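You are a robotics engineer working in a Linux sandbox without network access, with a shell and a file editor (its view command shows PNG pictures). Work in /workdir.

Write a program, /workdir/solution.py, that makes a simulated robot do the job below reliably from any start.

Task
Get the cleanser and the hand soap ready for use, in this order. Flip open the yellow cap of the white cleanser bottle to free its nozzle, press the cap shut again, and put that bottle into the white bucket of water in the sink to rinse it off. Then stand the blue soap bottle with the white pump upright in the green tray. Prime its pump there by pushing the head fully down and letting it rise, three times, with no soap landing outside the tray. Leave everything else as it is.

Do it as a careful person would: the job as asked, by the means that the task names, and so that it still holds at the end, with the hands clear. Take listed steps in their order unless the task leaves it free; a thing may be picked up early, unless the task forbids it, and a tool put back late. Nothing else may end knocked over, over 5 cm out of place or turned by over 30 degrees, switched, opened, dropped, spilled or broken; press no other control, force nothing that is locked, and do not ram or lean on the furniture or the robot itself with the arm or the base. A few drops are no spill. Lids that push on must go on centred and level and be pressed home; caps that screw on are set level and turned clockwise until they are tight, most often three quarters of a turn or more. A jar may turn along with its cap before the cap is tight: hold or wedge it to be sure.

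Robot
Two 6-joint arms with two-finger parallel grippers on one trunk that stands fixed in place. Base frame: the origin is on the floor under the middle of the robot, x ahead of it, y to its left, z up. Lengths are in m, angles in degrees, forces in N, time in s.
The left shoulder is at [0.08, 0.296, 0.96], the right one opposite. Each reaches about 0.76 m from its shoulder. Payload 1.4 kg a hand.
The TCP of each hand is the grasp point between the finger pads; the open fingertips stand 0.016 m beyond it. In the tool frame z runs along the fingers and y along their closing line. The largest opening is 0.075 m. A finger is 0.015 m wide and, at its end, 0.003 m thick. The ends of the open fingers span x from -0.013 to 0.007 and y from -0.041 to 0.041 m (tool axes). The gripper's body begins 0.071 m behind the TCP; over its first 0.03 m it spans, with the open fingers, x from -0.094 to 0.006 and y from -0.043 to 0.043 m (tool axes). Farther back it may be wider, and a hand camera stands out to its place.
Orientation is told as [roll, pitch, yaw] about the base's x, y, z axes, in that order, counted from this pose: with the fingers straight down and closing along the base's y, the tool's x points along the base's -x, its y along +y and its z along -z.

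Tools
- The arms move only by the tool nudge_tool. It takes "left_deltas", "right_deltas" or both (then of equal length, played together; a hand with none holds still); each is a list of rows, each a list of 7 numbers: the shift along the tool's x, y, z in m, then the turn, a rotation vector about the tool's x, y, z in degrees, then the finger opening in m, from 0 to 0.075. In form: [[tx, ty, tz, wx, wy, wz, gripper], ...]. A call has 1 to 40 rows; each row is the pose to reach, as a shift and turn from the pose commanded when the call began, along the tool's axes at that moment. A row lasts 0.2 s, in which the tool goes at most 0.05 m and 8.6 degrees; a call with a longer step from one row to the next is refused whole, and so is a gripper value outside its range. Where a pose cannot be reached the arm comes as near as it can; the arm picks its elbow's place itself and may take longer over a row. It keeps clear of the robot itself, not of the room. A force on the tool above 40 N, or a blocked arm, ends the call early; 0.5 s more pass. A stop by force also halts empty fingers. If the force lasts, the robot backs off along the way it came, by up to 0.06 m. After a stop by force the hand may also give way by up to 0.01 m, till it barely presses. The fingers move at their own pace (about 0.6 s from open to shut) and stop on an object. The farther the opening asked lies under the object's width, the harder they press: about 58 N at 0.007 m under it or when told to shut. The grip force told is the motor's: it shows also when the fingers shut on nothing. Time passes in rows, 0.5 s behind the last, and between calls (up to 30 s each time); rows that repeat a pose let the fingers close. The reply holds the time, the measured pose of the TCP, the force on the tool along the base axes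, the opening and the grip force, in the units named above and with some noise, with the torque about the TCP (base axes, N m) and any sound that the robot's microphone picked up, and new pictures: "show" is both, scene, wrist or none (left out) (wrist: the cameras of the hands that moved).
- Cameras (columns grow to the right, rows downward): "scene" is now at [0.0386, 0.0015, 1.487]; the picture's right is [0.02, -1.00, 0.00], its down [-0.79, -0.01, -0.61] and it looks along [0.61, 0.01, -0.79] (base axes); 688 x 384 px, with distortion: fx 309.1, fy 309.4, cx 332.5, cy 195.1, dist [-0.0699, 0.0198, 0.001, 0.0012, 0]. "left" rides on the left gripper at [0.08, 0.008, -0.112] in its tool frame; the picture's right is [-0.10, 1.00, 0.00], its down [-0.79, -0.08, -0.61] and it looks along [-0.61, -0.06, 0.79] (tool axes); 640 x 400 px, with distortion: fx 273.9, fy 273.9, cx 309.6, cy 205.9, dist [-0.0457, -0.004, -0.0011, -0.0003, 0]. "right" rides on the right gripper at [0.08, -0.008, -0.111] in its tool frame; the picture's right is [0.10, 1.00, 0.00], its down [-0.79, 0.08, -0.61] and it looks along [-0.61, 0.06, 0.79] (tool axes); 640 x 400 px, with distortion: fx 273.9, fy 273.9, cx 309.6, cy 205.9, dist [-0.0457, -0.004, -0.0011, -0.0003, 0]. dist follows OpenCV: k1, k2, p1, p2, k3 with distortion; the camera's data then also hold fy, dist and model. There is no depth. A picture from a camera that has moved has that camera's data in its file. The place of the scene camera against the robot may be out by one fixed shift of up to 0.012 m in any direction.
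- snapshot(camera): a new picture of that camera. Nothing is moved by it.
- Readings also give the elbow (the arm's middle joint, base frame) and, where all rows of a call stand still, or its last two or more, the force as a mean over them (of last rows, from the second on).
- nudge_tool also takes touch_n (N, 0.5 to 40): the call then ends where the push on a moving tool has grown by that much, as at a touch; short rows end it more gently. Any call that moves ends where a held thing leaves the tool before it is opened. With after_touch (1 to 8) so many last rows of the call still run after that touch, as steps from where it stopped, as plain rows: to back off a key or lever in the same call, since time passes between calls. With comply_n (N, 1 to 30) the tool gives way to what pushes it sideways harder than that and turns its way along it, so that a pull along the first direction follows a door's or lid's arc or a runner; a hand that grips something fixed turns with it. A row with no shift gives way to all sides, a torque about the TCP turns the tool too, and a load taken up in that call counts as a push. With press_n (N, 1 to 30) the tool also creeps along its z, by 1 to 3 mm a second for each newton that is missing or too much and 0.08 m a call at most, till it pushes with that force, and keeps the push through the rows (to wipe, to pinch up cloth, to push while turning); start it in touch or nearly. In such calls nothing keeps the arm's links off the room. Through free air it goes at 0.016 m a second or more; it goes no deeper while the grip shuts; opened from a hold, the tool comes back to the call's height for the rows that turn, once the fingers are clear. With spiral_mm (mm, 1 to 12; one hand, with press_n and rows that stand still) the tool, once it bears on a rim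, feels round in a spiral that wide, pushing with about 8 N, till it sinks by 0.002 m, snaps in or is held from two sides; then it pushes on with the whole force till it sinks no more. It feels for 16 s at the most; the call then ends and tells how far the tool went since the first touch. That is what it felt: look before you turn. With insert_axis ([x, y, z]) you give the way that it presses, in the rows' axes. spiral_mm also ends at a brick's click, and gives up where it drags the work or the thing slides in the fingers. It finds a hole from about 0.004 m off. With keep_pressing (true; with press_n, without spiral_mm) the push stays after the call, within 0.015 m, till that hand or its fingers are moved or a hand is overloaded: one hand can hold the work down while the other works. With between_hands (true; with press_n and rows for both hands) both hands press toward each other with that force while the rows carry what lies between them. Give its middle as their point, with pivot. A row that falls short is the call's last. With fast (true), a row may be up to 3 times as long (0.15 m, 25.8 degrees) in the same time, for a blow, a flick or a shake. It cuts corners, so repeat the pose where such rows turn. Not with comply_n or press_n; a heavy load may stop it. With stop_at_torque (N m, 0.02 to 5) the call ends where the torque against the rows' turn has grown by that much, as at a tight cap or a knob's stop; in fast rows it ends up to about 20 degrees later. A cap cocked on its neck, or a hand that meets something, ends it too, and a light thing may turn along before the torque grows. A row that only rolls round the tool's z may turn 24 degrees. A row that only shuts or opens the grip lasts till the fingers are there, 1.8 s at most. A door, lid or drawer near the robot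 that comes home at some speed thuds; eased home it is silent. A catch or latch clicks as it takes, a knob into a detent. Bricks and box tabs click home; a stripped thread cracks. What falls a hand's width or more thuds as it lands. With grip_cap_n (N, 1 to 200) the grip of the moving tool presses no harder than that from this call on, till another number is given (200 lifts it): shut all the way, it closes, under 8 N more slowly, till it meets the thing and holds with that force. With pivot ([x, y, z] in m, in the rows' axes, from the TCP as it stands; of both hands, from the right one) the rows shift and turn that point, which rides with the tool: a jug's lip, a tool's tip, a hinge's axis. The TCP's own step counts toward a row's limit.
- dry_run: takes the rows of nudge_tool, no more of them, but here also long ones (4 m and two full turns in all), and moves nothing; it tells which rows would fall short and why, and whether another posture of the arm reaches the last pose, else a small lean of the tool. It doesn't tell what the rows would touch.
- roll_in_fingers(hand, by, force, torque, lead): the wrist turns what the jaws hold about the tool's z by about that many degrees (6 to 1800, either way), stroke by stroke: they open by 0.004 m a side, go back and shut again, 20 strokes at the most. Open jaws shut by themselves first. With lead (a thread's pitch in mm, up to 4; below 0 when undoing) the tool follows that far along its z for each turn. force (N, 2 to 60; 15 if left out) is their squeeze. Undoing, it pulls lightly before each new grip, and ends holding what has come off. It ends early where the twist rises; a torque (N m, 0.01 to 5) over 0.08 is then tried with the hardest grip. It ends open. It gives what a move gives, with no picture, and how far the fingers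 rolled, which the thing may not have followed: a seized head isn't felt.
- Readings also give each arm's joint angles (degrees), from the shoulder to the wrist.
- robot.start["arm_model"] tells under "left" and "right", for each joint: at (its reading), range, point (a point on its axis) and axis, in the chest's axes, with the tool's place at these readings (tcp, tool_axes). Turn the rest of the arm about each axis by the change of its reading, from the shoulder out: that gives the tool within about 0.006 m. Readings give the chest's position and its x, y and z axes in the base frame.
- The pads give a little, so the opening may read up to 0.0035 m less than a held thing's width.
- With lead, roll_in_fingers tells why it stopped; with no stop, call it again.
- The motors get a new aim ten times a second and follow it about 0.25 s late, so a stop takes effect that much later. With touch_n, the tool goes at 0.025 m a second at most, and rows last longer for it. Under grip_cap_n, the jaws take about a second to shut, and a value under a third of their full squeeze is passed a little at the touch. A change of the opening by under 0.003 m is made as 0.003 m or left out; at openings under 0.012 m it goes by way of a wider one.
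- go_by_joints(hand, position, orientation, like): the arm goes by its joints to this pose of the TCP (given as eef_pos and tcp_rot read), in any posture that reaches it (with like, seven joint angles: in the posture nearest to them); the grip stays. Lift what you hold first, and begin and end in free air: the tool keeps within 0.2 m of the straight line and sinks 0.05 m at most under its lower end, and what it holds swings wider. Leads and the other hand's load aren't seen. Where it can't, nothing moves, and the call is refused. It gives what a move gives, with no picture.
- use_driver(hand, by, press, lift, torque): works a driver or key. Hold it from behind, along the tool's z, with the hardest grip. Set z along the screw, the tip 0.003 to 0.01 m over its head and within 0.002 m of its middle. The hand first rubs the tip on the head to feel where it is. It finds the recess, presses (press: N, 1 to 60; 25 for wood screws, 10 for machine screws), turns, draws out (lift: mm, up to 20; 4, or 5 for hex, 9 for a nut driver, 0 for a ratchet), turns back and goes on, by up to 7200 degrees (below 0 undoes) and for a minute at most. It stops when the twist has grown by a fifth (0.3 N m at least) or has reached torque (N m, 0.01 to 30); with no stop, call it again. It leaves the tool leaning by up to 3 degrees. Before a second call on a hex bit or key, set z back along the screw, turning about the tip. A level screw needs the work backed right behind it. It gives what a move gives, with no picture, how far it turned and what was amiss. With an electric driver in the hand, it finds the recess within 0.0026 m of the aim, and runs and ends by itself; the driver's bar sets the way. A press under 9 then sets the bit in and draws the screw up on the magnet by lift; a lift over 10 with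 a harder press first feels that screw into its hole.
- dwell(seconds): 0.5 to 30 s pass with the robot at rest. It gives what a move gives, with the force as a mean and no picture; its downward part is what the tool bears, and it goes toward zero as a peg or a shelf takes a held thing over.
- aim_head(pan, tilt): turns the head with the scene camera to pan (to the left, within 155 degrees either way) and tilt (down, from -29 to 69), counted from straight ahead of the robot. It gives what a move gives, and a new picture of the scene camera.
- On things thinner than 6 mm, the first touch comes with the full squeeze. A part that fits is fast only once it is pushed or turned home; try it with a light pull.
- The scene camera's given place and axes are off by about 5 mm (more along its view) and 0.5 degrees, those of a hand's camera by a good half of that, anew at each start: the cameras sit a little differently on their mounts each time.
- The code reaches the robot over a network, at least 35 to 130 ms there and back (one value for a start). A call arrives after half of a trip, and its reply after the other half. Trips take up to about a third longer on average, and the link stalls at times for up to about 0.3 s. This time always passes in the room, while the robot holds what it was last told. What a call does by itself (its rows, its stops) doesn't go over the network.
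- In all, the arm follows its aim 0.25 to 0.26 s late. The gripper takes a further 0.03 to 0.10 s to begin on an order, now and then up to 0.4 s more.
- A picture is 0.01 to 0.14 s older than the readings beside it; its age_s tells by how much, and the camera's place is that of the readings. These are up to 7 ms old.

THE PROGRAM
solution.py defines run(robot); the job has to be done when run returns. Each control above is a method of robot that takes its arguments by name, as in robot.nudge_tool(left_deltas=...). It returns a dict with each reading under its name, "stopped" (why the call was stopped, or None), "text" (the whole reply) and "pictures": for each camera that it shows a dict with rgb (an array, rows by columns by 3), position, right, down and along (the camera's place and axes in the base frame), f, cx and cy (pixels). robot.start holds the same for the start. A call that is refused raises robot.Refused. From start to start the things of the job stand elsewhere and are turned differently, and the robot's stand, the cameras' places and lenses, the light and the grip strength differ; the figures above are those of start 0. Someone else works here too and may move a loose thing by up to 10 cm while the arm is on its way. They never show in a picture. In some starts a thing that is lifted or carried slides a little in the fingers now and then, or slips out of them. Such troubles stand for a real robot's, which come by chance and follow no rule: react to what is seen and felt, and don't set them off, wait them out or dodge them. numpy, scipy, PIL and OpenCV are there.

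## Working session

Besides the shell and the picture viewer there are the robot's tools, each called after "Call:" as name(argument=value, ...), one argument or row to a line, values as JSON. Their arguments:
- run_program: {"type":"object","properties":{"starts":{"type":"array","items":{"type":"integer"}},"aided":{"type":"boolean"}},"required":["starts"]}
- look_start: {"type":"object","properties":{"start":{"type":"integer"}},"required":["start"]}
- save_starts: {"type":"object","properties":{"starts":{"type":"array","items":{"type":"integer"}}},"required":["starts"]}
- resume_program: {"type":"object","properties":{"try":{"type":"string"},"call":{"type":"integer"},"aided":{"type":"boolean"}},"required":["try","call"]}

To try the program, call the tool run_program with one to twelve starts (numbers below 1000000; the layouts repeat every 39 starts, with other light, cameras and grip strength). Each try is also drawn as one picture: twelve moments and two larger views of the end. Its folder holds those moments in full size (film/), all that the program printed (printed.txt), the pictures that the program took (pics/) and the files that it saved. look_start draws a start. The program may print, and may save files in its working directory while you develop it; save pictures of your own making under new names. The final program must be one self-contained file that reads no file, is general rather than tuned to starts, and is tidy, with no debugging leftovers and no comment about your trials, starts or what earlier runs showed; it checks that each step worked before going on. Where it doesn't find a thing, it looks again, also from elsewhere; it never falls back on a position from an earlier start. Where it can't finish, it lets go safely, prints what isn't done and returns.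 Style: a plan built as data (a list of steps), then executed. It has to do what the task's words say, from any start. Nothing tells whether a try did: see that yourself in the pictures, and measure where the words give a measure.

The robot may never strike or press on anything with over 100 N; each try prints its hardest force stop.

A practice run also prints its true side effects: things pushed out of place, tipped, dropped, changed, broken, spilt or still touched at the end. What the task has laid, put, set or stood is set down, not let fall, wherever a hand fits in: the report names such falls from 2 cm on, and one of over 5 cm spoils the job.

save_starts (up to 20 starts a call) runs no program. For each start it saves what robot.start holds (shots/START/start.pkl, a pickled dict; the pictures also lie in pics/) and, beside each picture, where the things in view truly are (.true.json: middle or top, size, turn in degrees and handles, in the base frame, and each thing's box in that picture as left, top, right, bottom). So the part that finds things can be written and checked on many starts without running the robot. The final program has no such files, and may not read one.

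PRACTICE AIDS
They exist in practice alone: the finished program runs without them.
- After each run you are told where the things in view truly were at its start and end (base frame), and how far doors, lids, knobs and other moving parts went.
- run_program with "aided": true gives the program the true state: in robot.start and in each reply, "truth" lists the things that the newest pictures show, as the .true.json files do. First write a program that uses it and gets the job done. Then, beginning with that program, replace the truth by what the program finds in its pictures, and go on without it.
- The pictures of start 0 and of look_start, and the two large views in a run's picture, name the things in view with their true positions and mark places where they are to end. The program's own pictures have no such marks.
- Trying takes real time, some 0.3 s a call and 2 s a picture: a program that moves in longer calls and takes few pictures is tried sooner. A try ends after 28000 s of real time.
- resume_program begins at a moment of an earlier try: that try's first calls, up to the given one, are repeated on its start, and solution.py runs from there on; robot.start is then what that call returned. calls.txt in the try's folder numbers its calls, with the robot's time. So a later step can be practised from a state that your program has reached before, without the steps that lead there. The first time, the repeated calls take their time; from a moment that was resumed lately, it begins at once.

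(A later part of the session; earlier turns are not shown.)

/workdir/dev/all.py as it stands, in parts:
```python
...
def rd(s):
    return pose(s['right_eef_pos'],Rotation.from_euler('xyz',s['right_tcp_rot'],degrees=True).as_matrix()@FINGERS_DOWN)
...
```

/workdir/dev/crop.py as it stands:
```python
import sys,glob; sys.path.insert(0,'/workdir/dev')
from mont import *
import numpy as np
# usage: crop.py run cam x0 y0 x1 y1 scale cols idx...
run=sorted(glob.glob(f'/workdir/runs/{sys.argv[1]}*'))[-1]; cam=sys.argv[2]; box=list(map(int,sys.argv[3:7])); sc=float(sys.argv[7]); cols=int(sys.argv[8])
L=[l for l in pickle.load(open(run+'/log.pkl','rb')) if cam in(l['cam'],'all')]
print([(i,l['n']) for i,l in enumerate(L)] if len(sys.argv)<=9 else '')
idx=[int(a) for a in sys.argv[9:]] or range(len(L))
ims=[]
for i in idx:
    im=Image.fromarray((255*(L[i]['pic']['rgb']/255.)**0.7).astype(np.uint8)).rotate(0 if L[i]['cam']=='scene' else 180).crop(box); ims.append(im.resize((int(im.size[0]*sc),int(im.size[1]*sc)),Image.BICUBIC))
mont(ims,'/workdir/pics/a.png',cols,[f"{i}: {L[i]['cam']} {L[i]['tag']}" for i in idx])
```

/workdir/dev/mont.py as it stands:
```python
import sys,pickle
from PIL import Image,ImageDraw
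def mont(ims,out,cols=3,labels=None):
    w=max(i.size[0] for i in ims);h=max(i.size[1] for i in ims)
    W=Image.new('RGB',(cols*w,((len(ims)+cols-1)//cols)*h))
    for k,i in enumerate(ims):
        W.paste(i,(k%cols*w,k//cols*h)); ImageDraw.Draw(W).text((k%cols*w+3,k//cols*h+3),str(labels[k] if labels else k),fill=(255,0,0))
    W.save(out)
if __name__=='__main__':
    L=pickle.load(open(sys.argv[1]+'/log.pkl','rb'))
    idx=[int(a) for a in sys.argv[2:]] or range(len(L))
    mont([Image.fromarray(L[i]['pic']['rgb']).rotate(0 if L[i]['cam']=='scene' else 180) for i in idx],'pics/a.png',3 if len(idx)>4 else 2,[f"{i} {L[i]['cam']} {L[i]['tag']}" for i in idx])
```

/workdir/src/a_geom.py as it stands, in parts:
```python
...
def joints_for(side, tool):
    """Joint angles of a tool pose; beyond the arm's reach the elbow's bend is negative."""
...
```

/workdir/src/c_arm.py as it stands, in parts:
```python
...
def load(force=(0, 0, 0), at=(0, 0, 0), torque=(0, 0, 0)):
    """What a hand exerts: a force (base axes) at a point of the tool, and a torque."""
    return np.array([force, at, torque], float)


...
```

```bash
cd /workdir && head -12 runs/012_start4/printed.txt | sed 's/np.float64//; s/array//' ; python3 - <<'E'
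import sys; sys.path[:0]=['/workdir/dev']
from all import *
np.set_printoptions(precision=1)
for n,name,kw,s in pickle.load(open('/workdir/runs/012_start4/calls.pkl','rb')):
    if 57<n<96 and name!='aim_head': print(n,len(kw.get('right_deltas',[])),joints_for('right',rd(s)),s['right_joint angles'],s['right_wrist_force'])
    if n in(68,86): print(s['text'][:330])
E
python3 dev/crop.py 012 right 170 90 470 310 1.3 5 $(seq 10 25)
```

```text
off [-0.   1.1 -1.5  1.9 -0.2  0.5] mount [-1.3 -0.  -0. ] D [-2.6 -1.1 -1.2] tab -3 bucket ([-2.0, -1.0], -0.7) tray ([-7.0, -8.0], -1.4) front 0.424
  T 26 lid -0.0 body [0.544, -0.205, 0.931] -1.0 0 seen ((2.9), ([5.6, 2.2, 0.4])) err [ 0.5 -0.1 -0.2] 0.0751
  T 28 lid -0.0 body [0.544, -0.205, 0.931] -1.0 0 seen ((2.4), ([ 0.8, -2. , -0.2])) err [-1.5 -0.8  0. ] 0.0751
  T 34 lid -0.0 body [0.544, -0.205, 0.931] -1.0 0 seen ((2.4), ([-0. ,  0.8,  0. ])) err [-0.  -0.1 -0.7] 0.0751
  T 37 lid 69.2 body [0.544, -0.206, 0.931] -1.0 1 seen ((69.2), ([-1.8,  2.6, -1.4])) err [-0.3  2.1 -1.7] 0.0425
  T 40 lid 69.2 body [0.544, -0.205, 0.931] -1.0 0 seen ((71.1), ([-2.1,  5.2, -1.3])) err [-0.7  0.5 -0.4] 0.0555
  T 42 lid 69.2 body [0.544, -0.205, 0.931] -1.0 0 seen ((69.5), ([-3. , -0.6,  0.6])) err [-0.7  0.9 -2. ] 0.0555
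  T 50 lid 142.4 body [0.544, -0.205, 0.931] -1.0 0 seen ((17.1), ([-0.8,  5.7, -2.6])) err [-2.6 -1.3 -2.5] 0.0144
  T 52 lid 42.0 body [0.544, -0.205, 0.931] -1.0 0 seen ((44.0), ([ 0.8, -0.7, -1.6])) err [-1.4 -0.8 -2.6] 0.0148
  T 55 lid 30.1 body [0.544, -0.205, 0.931] -1.0 0 seen ((30.9), ([-3.6,  2.8, -0.4])) err [-2.2 -1.8 -3.3] 0.0
  ~~ 58 heard click
  T 59 lid -0.0 body [0.544, -0.205, 0.931] -1.0 0 seen ((2.4), ([ 4.1, -2.9,  0. ])) err [1.2 1.3 0.5] 0.0
58 5 [ 16.8 -87.2  93.4  18.7 -18.7   8.7] [16.9, 2.7, 0.0, 107.2, 5.0, 108.7, 8.7] [3.1, 2.9, 2.8]
60 3 [ 16.6 -87.5  93.9  18.6 -18.1   8.4] [16.5, 2.5, 0.0, 107.7, 4.8, 108.1, 8.4] [-0.1, 0.8, 2.3]
62 3 [ 16.5 -87.4  94.1  18.5 -17.9   8.3] [16.5, 2.5, 0.0, 107.8, 4.8, 107.9, 8.4] [2.4, 1.0, 7.1]
64 3 [ 16.5 -87.4  94.   19.  -17.8   8.3] [16.5, 2.6, 0.0, 107.7, 5.4, 107.8, 8.4] [-1.8, -0.1, 6.1]
66 3 [ 16.6 -87.6  94.4  18.9 -17.9   8.4] [16.6, 2.4, 0.0, 108.2, 5.1, 107.8, 8.3] [1.4, 0.8, 11.6]
68 3 [ 16.6 -87.8  94.3  16.7 -18.2   8.4] [16.6, 2.2, 0.0, 108.1, 3.0, 108.2, 8.4] [0.0, -0.5, 1.0]
time_s: 101.0
left_eef_pos: [0.2196, 0.3607, 1.07]
left_tcp_rot: [0.3, -19.8, 15.0]
left_wrist_force: [-0.7, -0.3, 0.2]
left_torque: [0.0, 0.02, -0.03]
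left_grip_width: 0.0751
left_grasp_force: 0.1
left_joint angles: [-21.0, -25.7, 0.0, 102.8, 83.1, 88.3, -5.7]
left_elbow: [-0.0278, 0.2661, 1.1981]
right_eef_pos: [0.5316, -0.207
69 1 [ 16.6 -87.8  94.4  18.1 -18.2   8.4] [16.6, 2.2, 0.0, 108.1, 4.3, 108.2, 8.4] [-0.9, -0.6, 0.9]
70 2 [ 16.5 -87.8  89.2  24.8 -17.9   8.4] [16.5, 2.1, 0.0, 102.9, 11.2, 107.8, 8.4] [0.1, -0.1, -3.4]
71 2 [ 16.6 -87.8  89.   25.  -17.9   8.3] [16.7, 2.1, 0.0, 102.8, 11.2, 108.0, 8.4] [0.5, -1.0, -0.3]
73 3 [ 15.5 -81.   89.2  23.2 -16.1   9.5] [15.5, 9.0, 0.0, 102.9, 9.5, 106.1, 9.5] [-1.0, -0.1, 2.7]
74 1 [ 15.4 -80.8  89.1  22.7 -16.3   9.7] [15.4, 9.2, 0.0, 102.9, 8.9, 106.3, 9.7] [-3.3, 0.0, 0.3]
75 1 [ 15.5 -80.6  88.7  22.7 -17.4   9.7] [15.5, 9.3, 0.0, 102.5, 9.0, 107.3, 9.7] [-5.0, -1.7, -2.4]
76 1 [ 15.6 -80.7  88.6  22.  -16.5   9.6] [15.6, 9.3, 0.0, 102.5, 8.1, 106.5, 9.6] [-3.2, -1.6, -2.1]
77 1 [ 15.4 -80.8  88.8  21.8 -16.3   9.5] [15.4, 9.3, 0.0, 102.4, 8.1, 106.3, 9.6] [0.3, -0.4, -0.8]
78 2 [ 15.5 -80.7  88.7  21.9 -16.4   9.6] [15.5, 9.3, 0.0, 102.4, 8.1, 106.4, 9.6] [-0.8, -0.3, 0.6]
79 2 [ 15.4 -80.8  88.6  21.6 -16.5   9.5] [15.4, 9.1, 0.0, 102.3, 7.8, 106.6, 9.5] [-0.9, 0.1, -7.5]
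80 16 [ 29.6 -46.5  20.2  48.2  11.7  -4.6] [29.6, 43.6, 0.0, 33.7, 34.6, 78.3, -4.6] [-10.6, -5.9, -12.5]
82 10 [ 29.1 -24.9  25.8  22.4  29.1 -13.1] [29.0, 65.1, 0.0, 39.5, 8.7, 60.8, -13.1] [-14.5, -8.4, -6.4]
83 1 [ 29.  -23.5  26.1  23.3  29.2 -13.4] [28.9, 66.4, 0.0, 40.0, 9.4, 60.8, -13.4] [-9.8, -5.1, -4.7]
84 1 [ 28.8 -22.   24.4  24.8  29.3 -14. ] [28.8, 67.9, 0.0, 38.4, 10.9, 60.7, -14.0] [-16.9, -7.9, -6.2]
85 1 [ 28.8 -21.8  23.8  25.4  29.1 -13.8] [28.8, 68.2, 0.0, 37.6, 11.7, 60.9, -13.8] [-6.5, -3.4, -7.2]
86 1 [ 28.7 -21.4  22.1  27.   29.  -13.7] [28.7, 68.4, 0.0, 36.4, 12.9, 61.1, -13.6] [-12.5, -7.4, -7.6]
time_s: 122.7
left_eef_pos: [0.2196, 0.3607, 1.07]
left_tcp_rot: [0.3, -19.8, 15.0]
left_wrist_force: [0.7, 0.0, 0.0]
left_torque: [0.0, -0.02, 0.04]
left_grip_width: 0.0751
left_grasp_force: 0.1
left_joint angles: [-21.0, -25.7, 0.0, 102.8, 83.1, 88.3, -5.7]
left_elbow: [-0.0278, 0.2661, 1.1981]
right_eef_pos: [0.6367, 0.0972, 
87 1 [ 28.6 -21.7  22.7  26.7  29.  -13.4] [28.7, 68.4, 0.0, 36.2, 13.1, 61.0, -13.4] [-16.1, -7.8, -9.0]
89 11 [ 28.8 -13.6  24.5  14.6  29.6 -14.2] [28.8, 76.3, 0.0, 38.5, 0.6, 60.4, -14.2] [-8.8, -5.1, -1.3]
91 7 [ 29.  -12.8  23.7  14.4  29.3 -13.8] [29.0, 77.2, 0.0, 37.3, 0.8, 60.6, -13.8] [6.8, 2.3, 2.3]
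93 2 [ 28.9 -12.7  23.4  14.7  29.3 -13.8] [28.9, 77.1, 0.0, 37.3, 0.8, 60.6, -13.8] [-0.1, 0.6, 0.3]
94 21 [ 29.1 -40.7   8.3  56.9  11.3  -4.8] [29.1, 49.0, 0.0, 22.8, 42.7, 78.8, -4.8] [3.9, 2.4, 1.1]
95 27 [-42.5 -94.6  61.5  88.6  18.2 -28.1] [-42.5, -4.6, 0.0, 75.3, 74.8, 71.8, -28.1] [2.5, -1.3, 2.8]
```

View /workdir/pics/a.png

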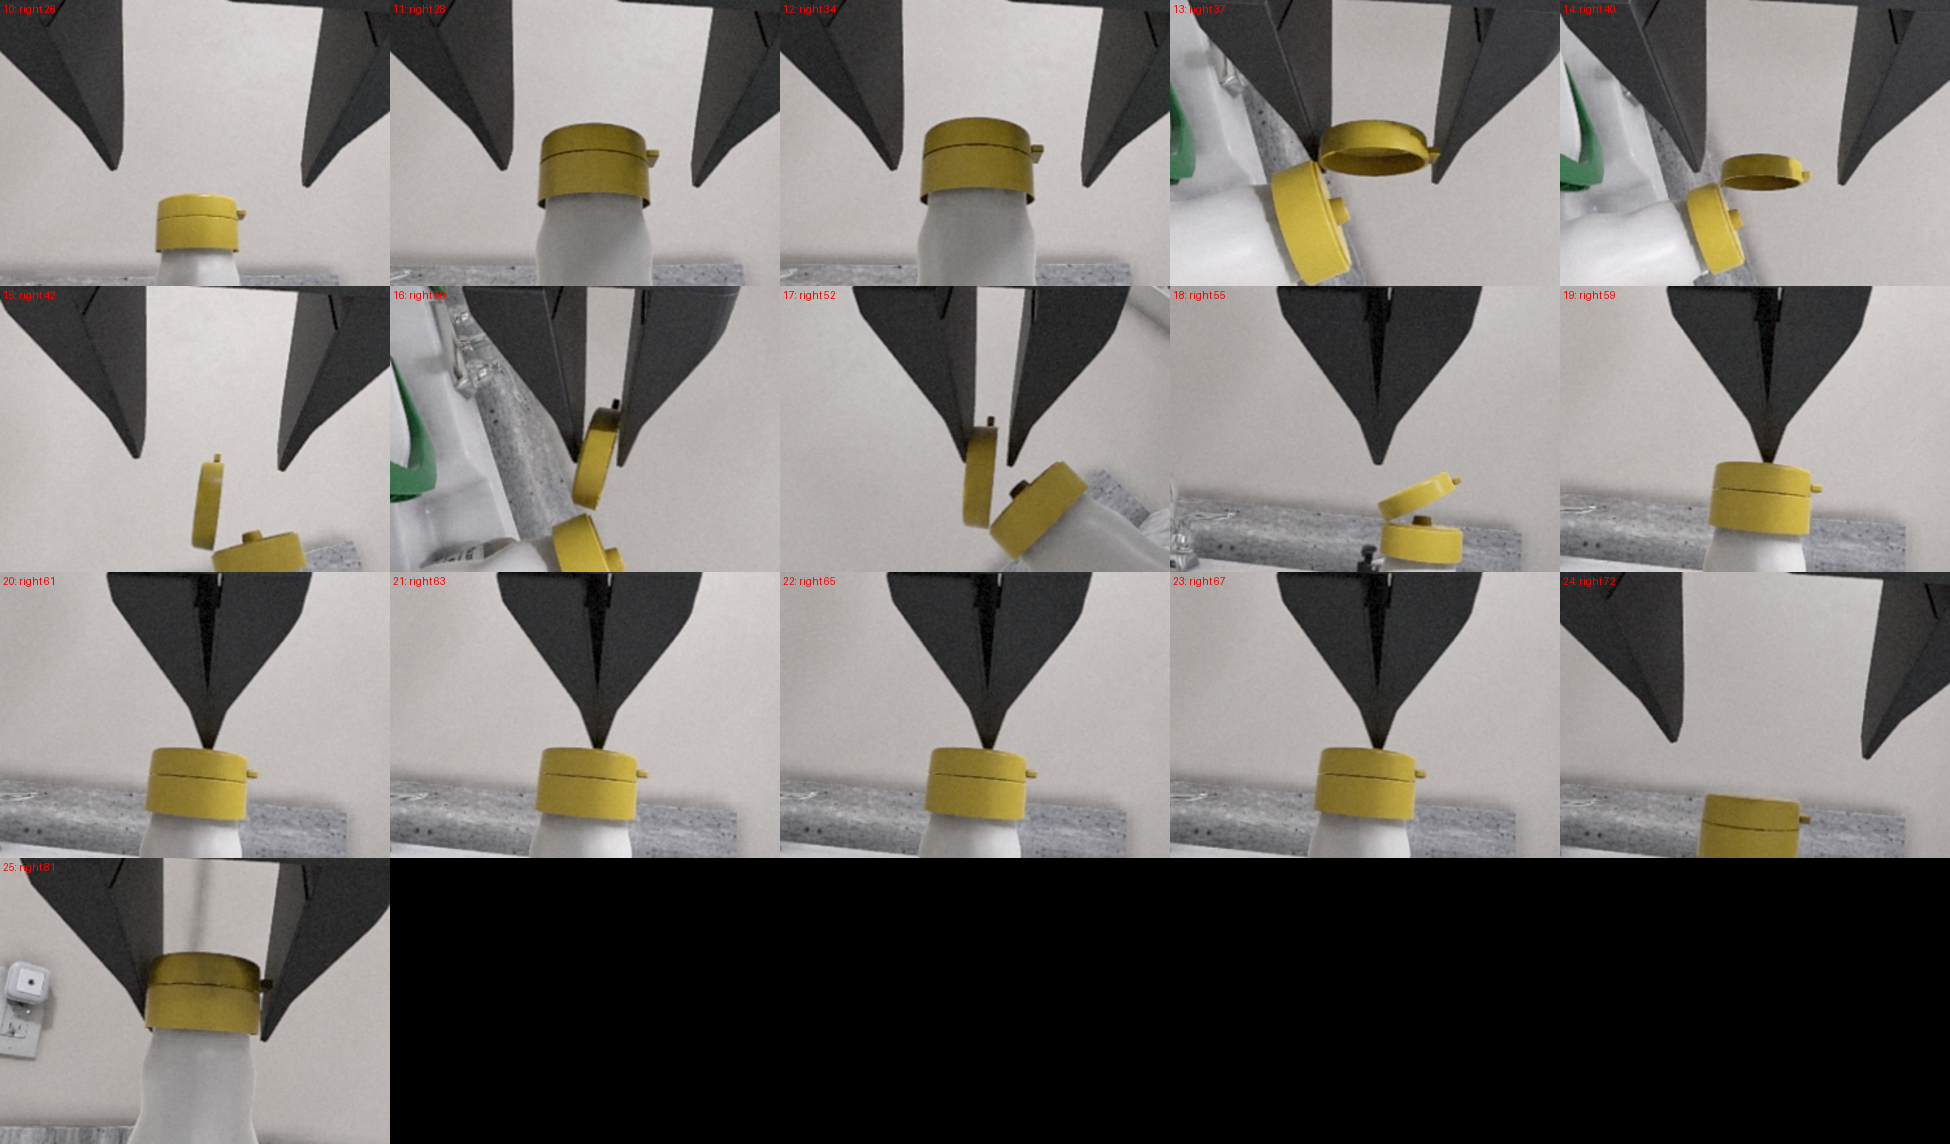

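```bash
cd /workdir && ls && wc -l src/*.py dev/*.py && cat build.sh && cat src/a_geom.py
```

```text
__pycache__
build.sh
dev
pics
runs
shots
solution.py
src
start0
tab.py
tab2.py
  142 src/a_geom.py
  320 src/b_see.py
  160 src/c_arm.py
  118 src/d_room.py
  205 src/e_job.py
   30 dev/all.py
   29 dev/cal.py
   24 dev/cal2.py
   26 dev/cal3.py
   21 dev/cal4.py
   31 dev/cal5.py
   45 dev/cal6.py
   17 dev/cam.py
   12 dev/crop.py
   36 dev/e1.py
   13 dev/e2.py
   25 dev/e3.py
    4 dev/e4.py
   36 dev/kin.py
   48 dev/lib0.py
   12 dev/mont.py
   35 dev/proxy.py
   17 dev/r1.py
   41 dev/r2.py
   38 dev/r3.py
   46 dev/vis0.py
 1531 total
#!/bin/bash
cd /workdir; cat src/*.py "$@" dev/proxy.py > solution.py; python3 -m py_compile solution.py
from functools import lru_cache
from itertools import combinations, product

import cv2
import numpy as np
from scipy import ndimage as ndi
from scipy.optimize import least_squares, minimize
from scipy.spatial.transform import Rotation

UP = np.array([0.0, 0.0, 1.0])


class Failed(Exception):
    """A step could not be done."""


# ---------------------------------------------------------------- geometry

def turn(vector):
    """Rotation matrix of a rotation vector in degrees."""
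    return cv2.Rodrigues(np.radians(np.asarray(vector, float)))[0]


def turn_vector(matrix):
    return Rotation.from_matrix(matrix[:3, :3]).as_rotvec(degrees=True)


def pose(position=(0, 0, 0), axes=np.eye(3)):
    result = np.eye(4)
    result[:3, :3], result[:3, 3] = axes[:3, :3], position
    return result


def inverse(frame):
    return pose(-frame[:3, :3].T @ frame[:3, 3], frame[:3, :3].T)


def apply(frame, points):
    return np.asarray(points, float) @ frame[:3, :3].T + frame[:3, 3]


def shifted(frame, shift):
    return pose(frame[:3, 3] + shift, frame)


def turned(frame, vector, about):
    """The frame turned about a point, both given in the base's axes."""
    return pose(about, turn(vector)) @ pose(-np.asarray(about)) @ frame


def blend(a, b, share):
    swing = turn(share * turn_vector(inverse(a) @ b))
    return pose(a[:3, 3] + share * (b[:3, 3] - a[:3, 3]), a[:3, :3] @ swing)


def gap(a, b):
    """Distance (m) and angle (degrees) between two poses."""
    return np.linalg.norm(a[:3, 3] - b[:3, 3]), np.linalg.norm(turn_vector(inverse(a) @ b))


def unit(vector):
    return np.asarray(vector, float) / (np.linalg.norm(vector) + 1e-12)


def wrap(angle, period=360.0):
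    return (angle + period / 2) % period - period / 2


def bearing(vector):
    return float(np.degrees(np.arctan2(vector[1], vector[0])))


def toward(angle):
    return np.array([np.cos(np.radians(angle)), np.sin(np.radians(angle)), 0.0])


def swing_between(a, b):
    """The shortest turn (rotation vector) that takes direction a to direction b."""
    across = np.cross(unit(a), unit(b))
    return unit(across) * np.degrees(np.arctan2(np.linalg.norm(across), unit(a) @ unit(b)))


# -------------------------------------------------------------- kinematics

FINGERS_DOWN = np.diag([-1.0, 1.0, -1.0])
FINGERS_AHEAD = np.array([[0.0, 0, 1], [0, 1, 0], [-1, 0, 0]])
ARM_BASE = {"left": np.array([0.06, 0.30, 0.96]), "right": np.array([0.06, -0.30, 0.96])}
SHOULDER_OUT, UPPER_ARM, FOREARM, WRIST_LINK = 0.02, 0.264, 0.2522, 0.074
WRIST_TO_TCP = np.array([0.044, 0.0, 0.1662])
# Joints: swivel, upper arm's dip, elbow's bend, wrist's pitch, yaw and roll.
JOINT_LOW = np.array([-140.0, -178, 0, -88, -88, -118])
JOINT_HIGH = np.array([140.0, 28, 161, 88, 88, 118])
JOINT_STIFFNESS = np.array([80.0, 80, 80, 10, 10, 10])        # N m / rad
JOINT_FRICTION = np.array([0.25, 0.45, 0.45, 0.5, 0.4, 0.45])  # lag in degrees


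def aimed(heading, dip, roll=0.0):
    """Tool axes with the fingers along a heading, dipped below the level, camera underneath."""
    return turn([0, 0, heading]) @ turn([0, dip, 0]) @ FINGERS_AHEAD @ turn([0, 0, roll])


def chain(side, joints):
    """The tool's pose, and a point on and the direction of each joint's axis."""
    links = ((UP, SHOULDER_OUT), ([0, 1, 0], UPPER_ARM), ([0, 1, 0], FOREARM),
             ([0, 1, 0], WRIST_LINK), (UP, 0.0), ([1, 0, 0], 0.0))
    place, axes, points, directions = ARM_BASE[side], np.eye(3), [], []
    for angle, (axis, length) in zip(joints, links):
        points.append(place)
        directions.append(axes @ axis)
        axes = axes @ turn(np.multiply(axis, angle))
        place = place + axes[:, 0] * length
    axes = axes @ FINGERS_AHEAD
    return pose(place + axes @ WRIST_TO_TCP, axes), np.array(points), np.array(directions)


def joints_for(side, tool):
    """Joint angles of a tool pose; beyond the arm's reach the elbow's bend is negative."""
    wrist = apply(tool, -WRIST_TO_TCP) - ARM_BASE[side]
    swivel = bearing(wrist)
    m = turn([0, 0, -swivel]) @ tool[:3, :3] @ FINGERS_AHEAD.T
    dip, yaw = np.arctan2(-m[2, 0], m[0, 0]), np.arcsin(np.clip(m[1, 0], -1, 1))
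    roll = np.arctan2(-m[1, 2], m[1, 1])
    out = np.hypot(*wrist[:2]) - SHOULDER_OUT - WRIST_LINK * np.cos(dip)
    down = -wrist[2] - WRIST_LINK * np.sin(dip)
    cosine = (out ** 2 + down ** 2 - UPPER_ARM ** 2 - FOREARM ** 2) / (2 * UPPER_ARM * FOREARM)
    bend = np.arccos(max(cosine, -1.0)) if cosine <= 1 else -np.arccosh(cosine)
    upper = np.arctan2(down, out) - np.arctan2(FOREARM * np.sin(bend), UPPER_ARM + FOREARM * np.cos(bend))
    return np.r_[swivel, np.degrees([upper, bend, dip - upper - bend, yaw, roll])]


def joint_margin(side, tool):
    """Degrees left to the nearest joint limit at a tool pose."""
    joints = joints_for(side, tool)
    return min((joints - JOINT_LOW).min(), (JOINT_HIGH - joints).min())


def give(side, joints, force, at=(0, 0, 0), torque=(0, 0, 0)):
    """How far each soft joint yields while the hand exerts a force at a point of the tool."""
    tool, points, directions = chain(side, joints)
    moments = np.cross(apply(tool, at) - points, force) + torque
    return np.degrees((moments * directions).sum(1) / JOINT_STIFFNESS)
```

```bash
cd /workdir && cat src/b_see.py
```

```text
# ------------------------------------------------------------------ seeing

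def camera_frame(picture):
    axes = np.array([picture["right"], picture["down"], picture["along"]], float).T
    return pose(picture["position"], Rotation.from_matrix(axes).as_matrix())


class View:
    """A white-balanced picture with its camera."""

    def __init__(self, picture):
        rgb = np.asarray(picture["rgb"], np.float32)
        grey = rgb.mean(2)
        bright = (grey >= np.median(grey)) & (rgb.max(2) < 250)
        self.rgb = rgb / np.median(rgb[bright] / grey[bright][:, None], 0) if bright.any() else rgb
        self.grey = self.rgb.mean(2)
        self.frame, self.focal = camera_frame(picture), picture["f"]
        self.matrix = np.array([[self.focal, 0, picture["cx"]], [0, picture.get("fy", self.focal), picture["cy"]],
                                [0, 0, 1]])
        self.lens = np.array(picture.get("dist", np.zeros(5)), float)
        self.joints, self.fingers = None, np.zeros(grey.shape, bool)

    @property
    def place(self):
        return self.frame[:3, 3]

    def project(self, points):
        local = apply(inverse(self.frame), points)
        x, y = np.moveaxis(np.clip(local[..., :2] / np.maximum(local[..., 2:], 1e-3), -1.6, 1.6), -1, 0)
        (k1, k2, p1, p2, k3), r2 = self.lens, x * x + y * y
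        scale = 1 + r2 * (k1 + r2 * (k2 + r2 * k3)) + 2 * (p1 * y + p2 * x)
        bent = np.stack([x * scale + p2 * r2, y * scale + p1 * r2], -1)
        return bent * self.matrix.diagonal()[:2] + self.matrix[:2, 2]

    def sights(self, pixels):
        """Directions through pixels in the camera's own axes, at unit depth."""
        flat = cv2.undistortPoints(np.array(pixels, float).reshape(-1, 1, 2), self.matrix, self.lens)
        return np.c_[flat.reshape(-1, 2), np.ones(len(flat))]

    def on_level(self, pixels, height):
        rays = self.sights(pixels) @ self.frame[:3, :3].T
        return self.place + rays * ((height - self.place[2]) / np.minimum(rays[:, 2:], -1e-3))

    def sample(self, image, points):
        """The image's values where the points are seen; 0 outside the picture."""
        return ndi.map_coordinates(image, np.moveaxis(self.project(points), -1, 0)[::-1], order=1)

    def shadow(self, *bodies):
        """The pixels that convex bodies cover."""
        mask = np.zeros(self.grey.shape, np.uint8)
        for points in bodies:
            cv2.fillConvexPoly(mask, cv2.convexHull(np.round(16 * self.project(points)).astype(np.int32)), 1, shift=4)
        return mask > 0

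    def colour(self, name):
        smooth = cv2.GaussianBlur(self.rgb, (0, 0), 0.8)
        (r, g, b), top = np.moveaxis(smooth, 2, 0), smooth.max(2)
        if name == "yellow":
            return (np.minimum(r, g) - b > 0.3 * top + 4) & (r > 0.9 * g)
        if name == "blue":
            return (b - r > 0.2 * top + 3) & (b - g > 0.08 * top) & (g > r)
        if name == "deep green":
            return g - np.maximum(r, b) > 0.33 * top + 2
        return (g - r > 0.1 * top + 2) & (g > b - 2) & (g - b < 0.3 * top)


def blobs(mask, least):
    """The mask's patches of at least so many pixels, largest first."""
    labels, _ = ndi.label(ndi.binary_closing(mask, iterations=2))
    areas = np.bincount(labels.ravel())[1:]
    return [labels == i + 1 for i in np.argsort(-areas) if areas[i] >= least]


def pixels_of(mask):
    return np.argwhere(mask)[:, ::-1].astype(float)


def ring(radius, height=0.0, count=48):
    angles = np.arange(count) * 2 * np.pi / count
    return np.c_[radius * np.cos(angles), radius * np.sin(angles), np.full(count, height)]


def outline(view, patch):
    """Sights to the edge of a yellow patch, finer than a pixel, except where a finger hides it."""
    contour = max(cv2.findContours(patch.astype(np.uint8), cv2.RETR_EXTERNAL, cv2.CHAIN_APPROX_NONE)[0], key=len)
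    spots = contour[::1 + len(contour) // 150, 0]
    slopes = [cv2.Sobel(cv2.GaussianBlur(patch.astype(np.float32), (0, 0), 1.5), -1, k, 1 - k) for k in (1, 0)]
    outward = np.array([-unit([slope[y, x] for slope in slopes]) for x, y in spots])
    grid = np.moveaxis(spots[:, None] + outward[:, None] * np.arange(-3, 4.1, 0.25)[:, None], -1, 0)[::-1]
    yellowness = ndi.map_coordinates(view.rgb[..., :2].min(2) - view.rgb[..., 2], grid, order=1)
    low, high = yellowness[:, -6:].mean(1), yellowness[:, :6].mean(1)
    shares = np.clip(2 * (yellowness - low[:, None]) / np.maximum(high - low, 1)[:, None] - 0.5, 0, 1)
    edge = spots + outward * (0.25 * shares.sum(1, keepdims=True) - 2.85)
    hidden = ndi.map_coordinates(view.fingers.astype(float), grid[:, :, -4], order=1, cval=1) > 0.3
    return view.sights(edge)[(high - low > 8) & ~hidden, :2]


# ---------------------------------------------------------------- cleanser

LEDGE, CLEANSER_HEIGHT, CAP_RADIUS, LID_RANGE = 0.828, 0.215, 0.020, 150.0
# The cap's frame lies in the middle of its top, with x towards the lid's tab.
HINGE = np.array([-0.020, 0.0, -0.008])
CAP_FOOT = ring(CAP_RADIUS, -0.023)
CAP_BASE = np.vstack([ring(CAP_RADIUS, -0.010), CAP_FOOT])
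LID = np.vstack([ring(CAP_RADIUS - 0.001), ring(CAP_RADIUS, -0.001), ring(CAP_RADIUS, -0.010)])
TAB = np.array(list(product((0.017, 0.0235), (-0.007, 0.007), (-0.0085, -0.0065))))
SPOKES = ring(1, count=120)[:, :2].T


def lid_swing(cap, angle):
    """The motion, in the base frame, that takes the shut lid to an angle."""
    return turned(np.eye(4), -angle * cap[:3, 1], apply(cap, HINGE))


def beyond_hull(view, edge, points):
    """Pixels by which sights lie outside the outline of a convex body."""
    local = apply(inverse(view.frame), points)
    return view.focal * (edge @ SPOKES - (local[:, :2] / local[:, 2:] @ SPOKES).max(0)).max(1)


def cap_misfit(view, edge, cap, angle=0.0, lid_parts=(LID,)):
    """Pixels by which sights miss the cap's outline; from below, the neck hides its underside."""
    lid = lid_swing(cap, angle) @ cap
    bodies = [apply(cap, CAP_BASE)] + [apply(lid, part) for part in lid_parts]
    misfit = np.min([beyond_hull(view, edge, body) for body in bodies], 0)
    if apply(inverse(cap), view.place)[2] < CAP_FOOT[0, 2]:
        misfit = np.maximum(misfit, -beyond_hull(view, edge, apply(cap, CAP_FOOT)))
    return misfit


def see_cap(view, axes=np.eye(3)):
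    """The top of the shut cap in a hand camera's view and its edge, or (None, None)."""
    found = [(0.0006, None, None)]
    for patch in blobs(view.colour("yellow"), 200)[:4]:
        edge = outline(view, patch)
        if len(edge) >= 25:
            start = apply(view.frame, np.r_[edge.mean(0), 1] * 0.034 * view.focal / np.sqrt(patch.sum())) + 0.011 * UP
            fit = least_squares(lambda mm: cap_misfit(view, edge, pose(start + mm / 1000, axes)), np.zeros(3),
                                loss="soft_l1", f_scale=0.3, x_scale=10, max_nfev=40)
            top = start + fit.x / 1000
            found.append((np.percentile(abs(fit.fun), 65) * np.linalg.norm(top - view.place) / view.focal, top, edge))
    return min(found, key=lambda entry: entry[0])[1:]


def label_points():
    """Yellow places of the labels and their outward normals: a field under the tab, a frame behind."""
    spokes = ring(1, count=160)
    rim = spokes / (abs(spokes / [0.023, 0.040, 1]) ** 2.8).sum(1, keepdims=True) ** (1 / 2.8)
    depths = np.arange(0.080, 0.14, 0.002)
    points = np.vstack([rim - depth * UP for depth in depths])
    normals = np.tile(np.cross(np.roll(rim, -1, 0) - np.roll(rim, 1, 0), UP), (len(depths), 1))
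    x, y, depth = points[:, 0], abs(points[:, 1]), -points[:, 2]
    yellow = np.where(x > 0, y < 0.0365, (y < 0.032) & (depth > 0.096) & ((depth < 0.108) | (y > 0.028)))
    return points[yellow], normals[yellow]


def see_tab(views, top):
    """The bearing of the lid's tab, which lies over the bottle's front label."""
    (points, normals), bearings, scores = label_points(), np.arange(0, 360, 2), np.zeros(180)
    for view in views:
        yellow = view.colour("yellow") - 0.35
        for k, angle in enumerate(bearings):
            cap = pose(top, turn([0, 0, angle]))
            facing = np.maximum(normals @ unit(apply(inverse(cap), view.place)), 0)
            scores[k] += facing @ view.sample(yellow, apply(cap, points))
    return float(bearings[ndi.gaussian_filter1d(scores, 1.5, mode="wrap").argmax()])


def see_lid(view, cap):
    """The cap's pose, looked for near a known one, and its lid's angle; or None."""
    patches = blobs(view.colour("yellow"), 60)
    spot, size = view.project(cap[:3, 3]), 0.04 * view.focal / np.linalg.norm(cap[:3, 3] - view.place)
    edges = [outline(view, patch) for patch in patches if np.linalg.norm(pixels_of(patch).mean(0) - spot) < size]
    edge = np.vstack(edges + [np.zeros((0, 2))])
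    if len(edge) < 30:
        return None

    def misfit(x):
        return np.r_[cap_misfit(view, edge, shifted(cap, x[:3] / 1000), x[3], (LID, TAB)), x[:3] / 20]

    fit = min((least_squares(misfit, [0, 0, 0, angle], loss="soft_l1", f_scale=0.4, x_scale=5, max_nfev=30)
               for angle in (1, 35, 70, 105, 140)), key=lambda f: f.cost)
    return (shifted(cap, fit.x[:3] / 1000), fit.x[3]) if np.median(abs(fit.fun)) < 1.2 else None


# ---------------------------------------------------- bucket, tray and counter

BUCKET_FLOOR, BUCKET_RIM, SINK_RIM = 0.625, 0.880, 0.925


def handle_line():
    """The middle line of the bucket's handle, which rests on the bucket's +x end."""
    corners = np.array([[0.005, 0.147], [0.098, 0.143], [0.175, 0.078], [0.175, 0.0]])
    half = np.vstack([np.linspace(a, b, 8, endpoint=False) for a, b in zip(corners, corners[1:])])
    line = np.vstack([half, corners[-1], half * [1, -1]])
    return np.c_[line, 0.867 + 0.137 * line[:, 0]]


HANDLE = handle_line()


def descend(cost, start, steps):
    """The nearest minimum of a rough cost, and its value."""
    corners = np.vstack([np.zeros(len(steps)), np.eye(len(steps))])
    fit = minimize(lambda x: cost(*(start + x * steps)), corners[0], method="Nelder-Mead",
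                   options={"initial_simplex": corners, "xatol": 0.03, "fatol": np.inf})
    return start + fit.x * steps, fit.fun


def upright(x, y, yaw, z=0.0):
    return pose([x, y, z], turn([0, 0, yaw]))


def see_bucket(scene, hand_views=()):
    """The bucket's pose, from its green handle, or None."""
    def depth_in_green(view):
        green = view.colour("deep green")
        depth = ndi.distance_transform_edt(green) - ndi.distance_transform_edt(~green)
        return ndi.gaussian_filter(np.clip(depth + 3, 0, 14), 1)

    def cost(x, y, yaw):
        return -sum(view.sample(depth, apply(upright(x, y, yaw), HANDLE)).mean() for view, depth in depths)

    patches = [scene.on_level(pixels_of(patch), BUCKET_RIM) for patch in blobs(scene.colour("deep green"), 120)]
    patches = [spots for spots in patches if np.linalg.norm(spots.mean(0)[:2] - [0.65, 0.0]) < 0.35]
    if not patches:
        return None
    depths = [(scene, depth_in_green(scene))]
    starts = [np.r_[(patches[0].mean(0) - turn([0, 0, yaw]) @ HANDLE.mean(0))[:2], yaw] for yaw in range(0, 360, 20)]
    best, value = min((descend(cost, start, [0.02, 0.02, 8]) for start in starts), key=lambda fit: fit[1])
    if value > -3:
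        return None
    depths += [(view, depth_in_green(view)) for view in hand_views]
    return upright(*descend(cost, best, [0.005, 0.005, 2])[0])


def tray_outline(half_x, half_y, height):
    corner = ring(0.018, height, 24) + [1e-6, 1e-6, 0]
    return corner + np.sign(corner) * [half_x - 0.018, half_y - 0.018, 0]


TRAY_FLOOR, TRAY_RIM, TRAY_HALF = 0.918, 0.954, np.array([0.100, 0.075])
TRAY = np.vstack([tray_outline(*TRAY_HALF, TRAY_RIM), tray_outline(*TRAY_HALF - 0.004, TRAY_FLOOR - 0.003)])


def see_tray(scene, hidden):
    """The green tray's pose, or None; `hidden` marks the pixels that the arm covers."""
    def cost(x, y, yaw):
        cover = scene.shadow(apply(upright(x, y, yaw), TRAY))
        return (2 * (green & ~cover).sum() + (cover & ~green & ~hidden).sum()) / max((cover & ~hidden).sum(), 1)

    pale = ndi.binary_opening(scene.colour("pale green") & ~ndi.binary_dilation(scene.colour("deep green")), iterations=2)
    for green in blobs(pale, 400)[:3]:
        x, y, _ = scene.on_level(pixels_of(green), TRAY_RIM - 0.015).mean(0)
        best, value = min((descend(cost, np.array([x, y, yaw]), [0.015, 0.015, 12]) for yaw in (0, 45, 90, -45)),
                          key=lambda fit: fit[1])
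        if value < 0.4:
            return upright(*best)
    return None


def see_counter_edge(scene):
    """How far ahead the counter begins: where the dark cabinet gives way to its pale top."""
    ahead = np.arange(0.2, 0.6, 0.002)
    grid = np.stack(np.meshgrid(ahead, np.linspace(-0.1, 0.1, 21), [0.875], indexing="ij"), -1)[:, :, 0]
    shade = np.log(np.median(scene.sample(scene.grey, grid), 1) + 10)
    return float(ahead[ndi.gaussian_filter1d(shade, 4, order=1, mode="nearest").argmax()])


# ------------------------------------------------------------- calibration

def matched_sights(views):
    """Room features that two views share: the views' numbers and the directions in each."""
    sift, matcher, features, pairs = cv2.SIFT_create(1500, contrastThreshold=0.012), cv2.BFMatcher(), [], []
    for view in views:
        room = (~ndi.binary_dilation(view.fingers, iterations=10)).astype(np.uint8)
        spots, looks = sift.detectAndCompute(np.clip(view.grey, 0, 255).astype(np.uint8), room)
        features.append((view.sights([spot.pt for spot in spots]), looks))
    for i, j in combinations(range(len(views)), 2):
        found = [(m.queryIdx, m.trainIdx) for m, n in matcher.knnMatch(features[i][1], features[j][1], k=2)
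                 if m.distance < 0.75 * n.distance]
        if len(found) >= 15:
            a, b = (features[k][0][index] for k, index in zip((i, j), np.transpose(found)))
            agree = cv2.findEssentialMat(a[:, :2], b[:, :2], np.eye(3), cv2.RANSAC, 0.999, 0.003)[1]
            if np.count_nonzero(agree) >= 12:
                pairs += [(i, j, a[k], b[k]) for k in np.flatnonzero(agree)[::1 + np.count_nonzero(agree) // 80]]
    if len(pairs) < 100:
        raise Failed("the hand camera sees too little of the room")
    return map(np.array, zip(*pairs))


def fit_hand(side, views, mount):
    """The joints' offsets and the camera's mount that make the views agree with each other."""
    first, second, a, b = matched_sights(views)
    caps = [(k, apply(inverse(view.frame), top)) for k, view in enumerate(views)
            for top in [see_cap(view)[0]] if top is not None]
    usual = np.r_[0, 0.8, -0.8, 2, 0, 0, np.zeros(6 + 6 * len(views))]
    spread = np.r_[0.01, 0.7, 0.7, 2, 2, 2, [0.003] * 3, [0.25] * 3, ([0.0007] * 3 + [0.1] * 3) * len(views)]

    def unpack(scaled):
        offsets, *nudges = (usual + spread * scaled).reshape(-1, 6)
        seat, *play = [pose(nudge[:3], turn(nudge[3:])) for nudge in nudges]
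        frames = [chain(side, view.joints + offsets)[0] @ mount @ seat @ p for view, p in zip(views, play)]
        return offsets, mount @ seat, np.array(frames)

    def misfit(scaled, leeway):
        frames = unpack(scaled)[2]
        u, v = (np.einsum("nij,nj->ni", frames[k, :3, :3], sight) for k, sight in ((first, a), (second, b)))
        step = frames[first, :3, 3] - frames[second, :3, 3]
        across_u, across_v = np.cross(step, u), np.cross(step, v)
        apart = views[0].focal * (across_u * v).sum(1) / np.sqrt((across_u ** 2 + across_v ** 2).sum(1))
        heights = np.array([apply(frames[k], top)[2] - LEDGE - CLEANSER_HEIGHT for k, top in caps])
        return np.r_[leeway * np.arctan(np.r_[apart / 0.4, heights / 0.002] / leeway), scaled]

    scaled = np.zeros(len(usual))
    for leeway in (10, 1.5):
        scaled = least_squares(misfit, scaled, args=(leeway,), max_nfev=10, ftol=1e-4).x
    return unpack(scaled)
```

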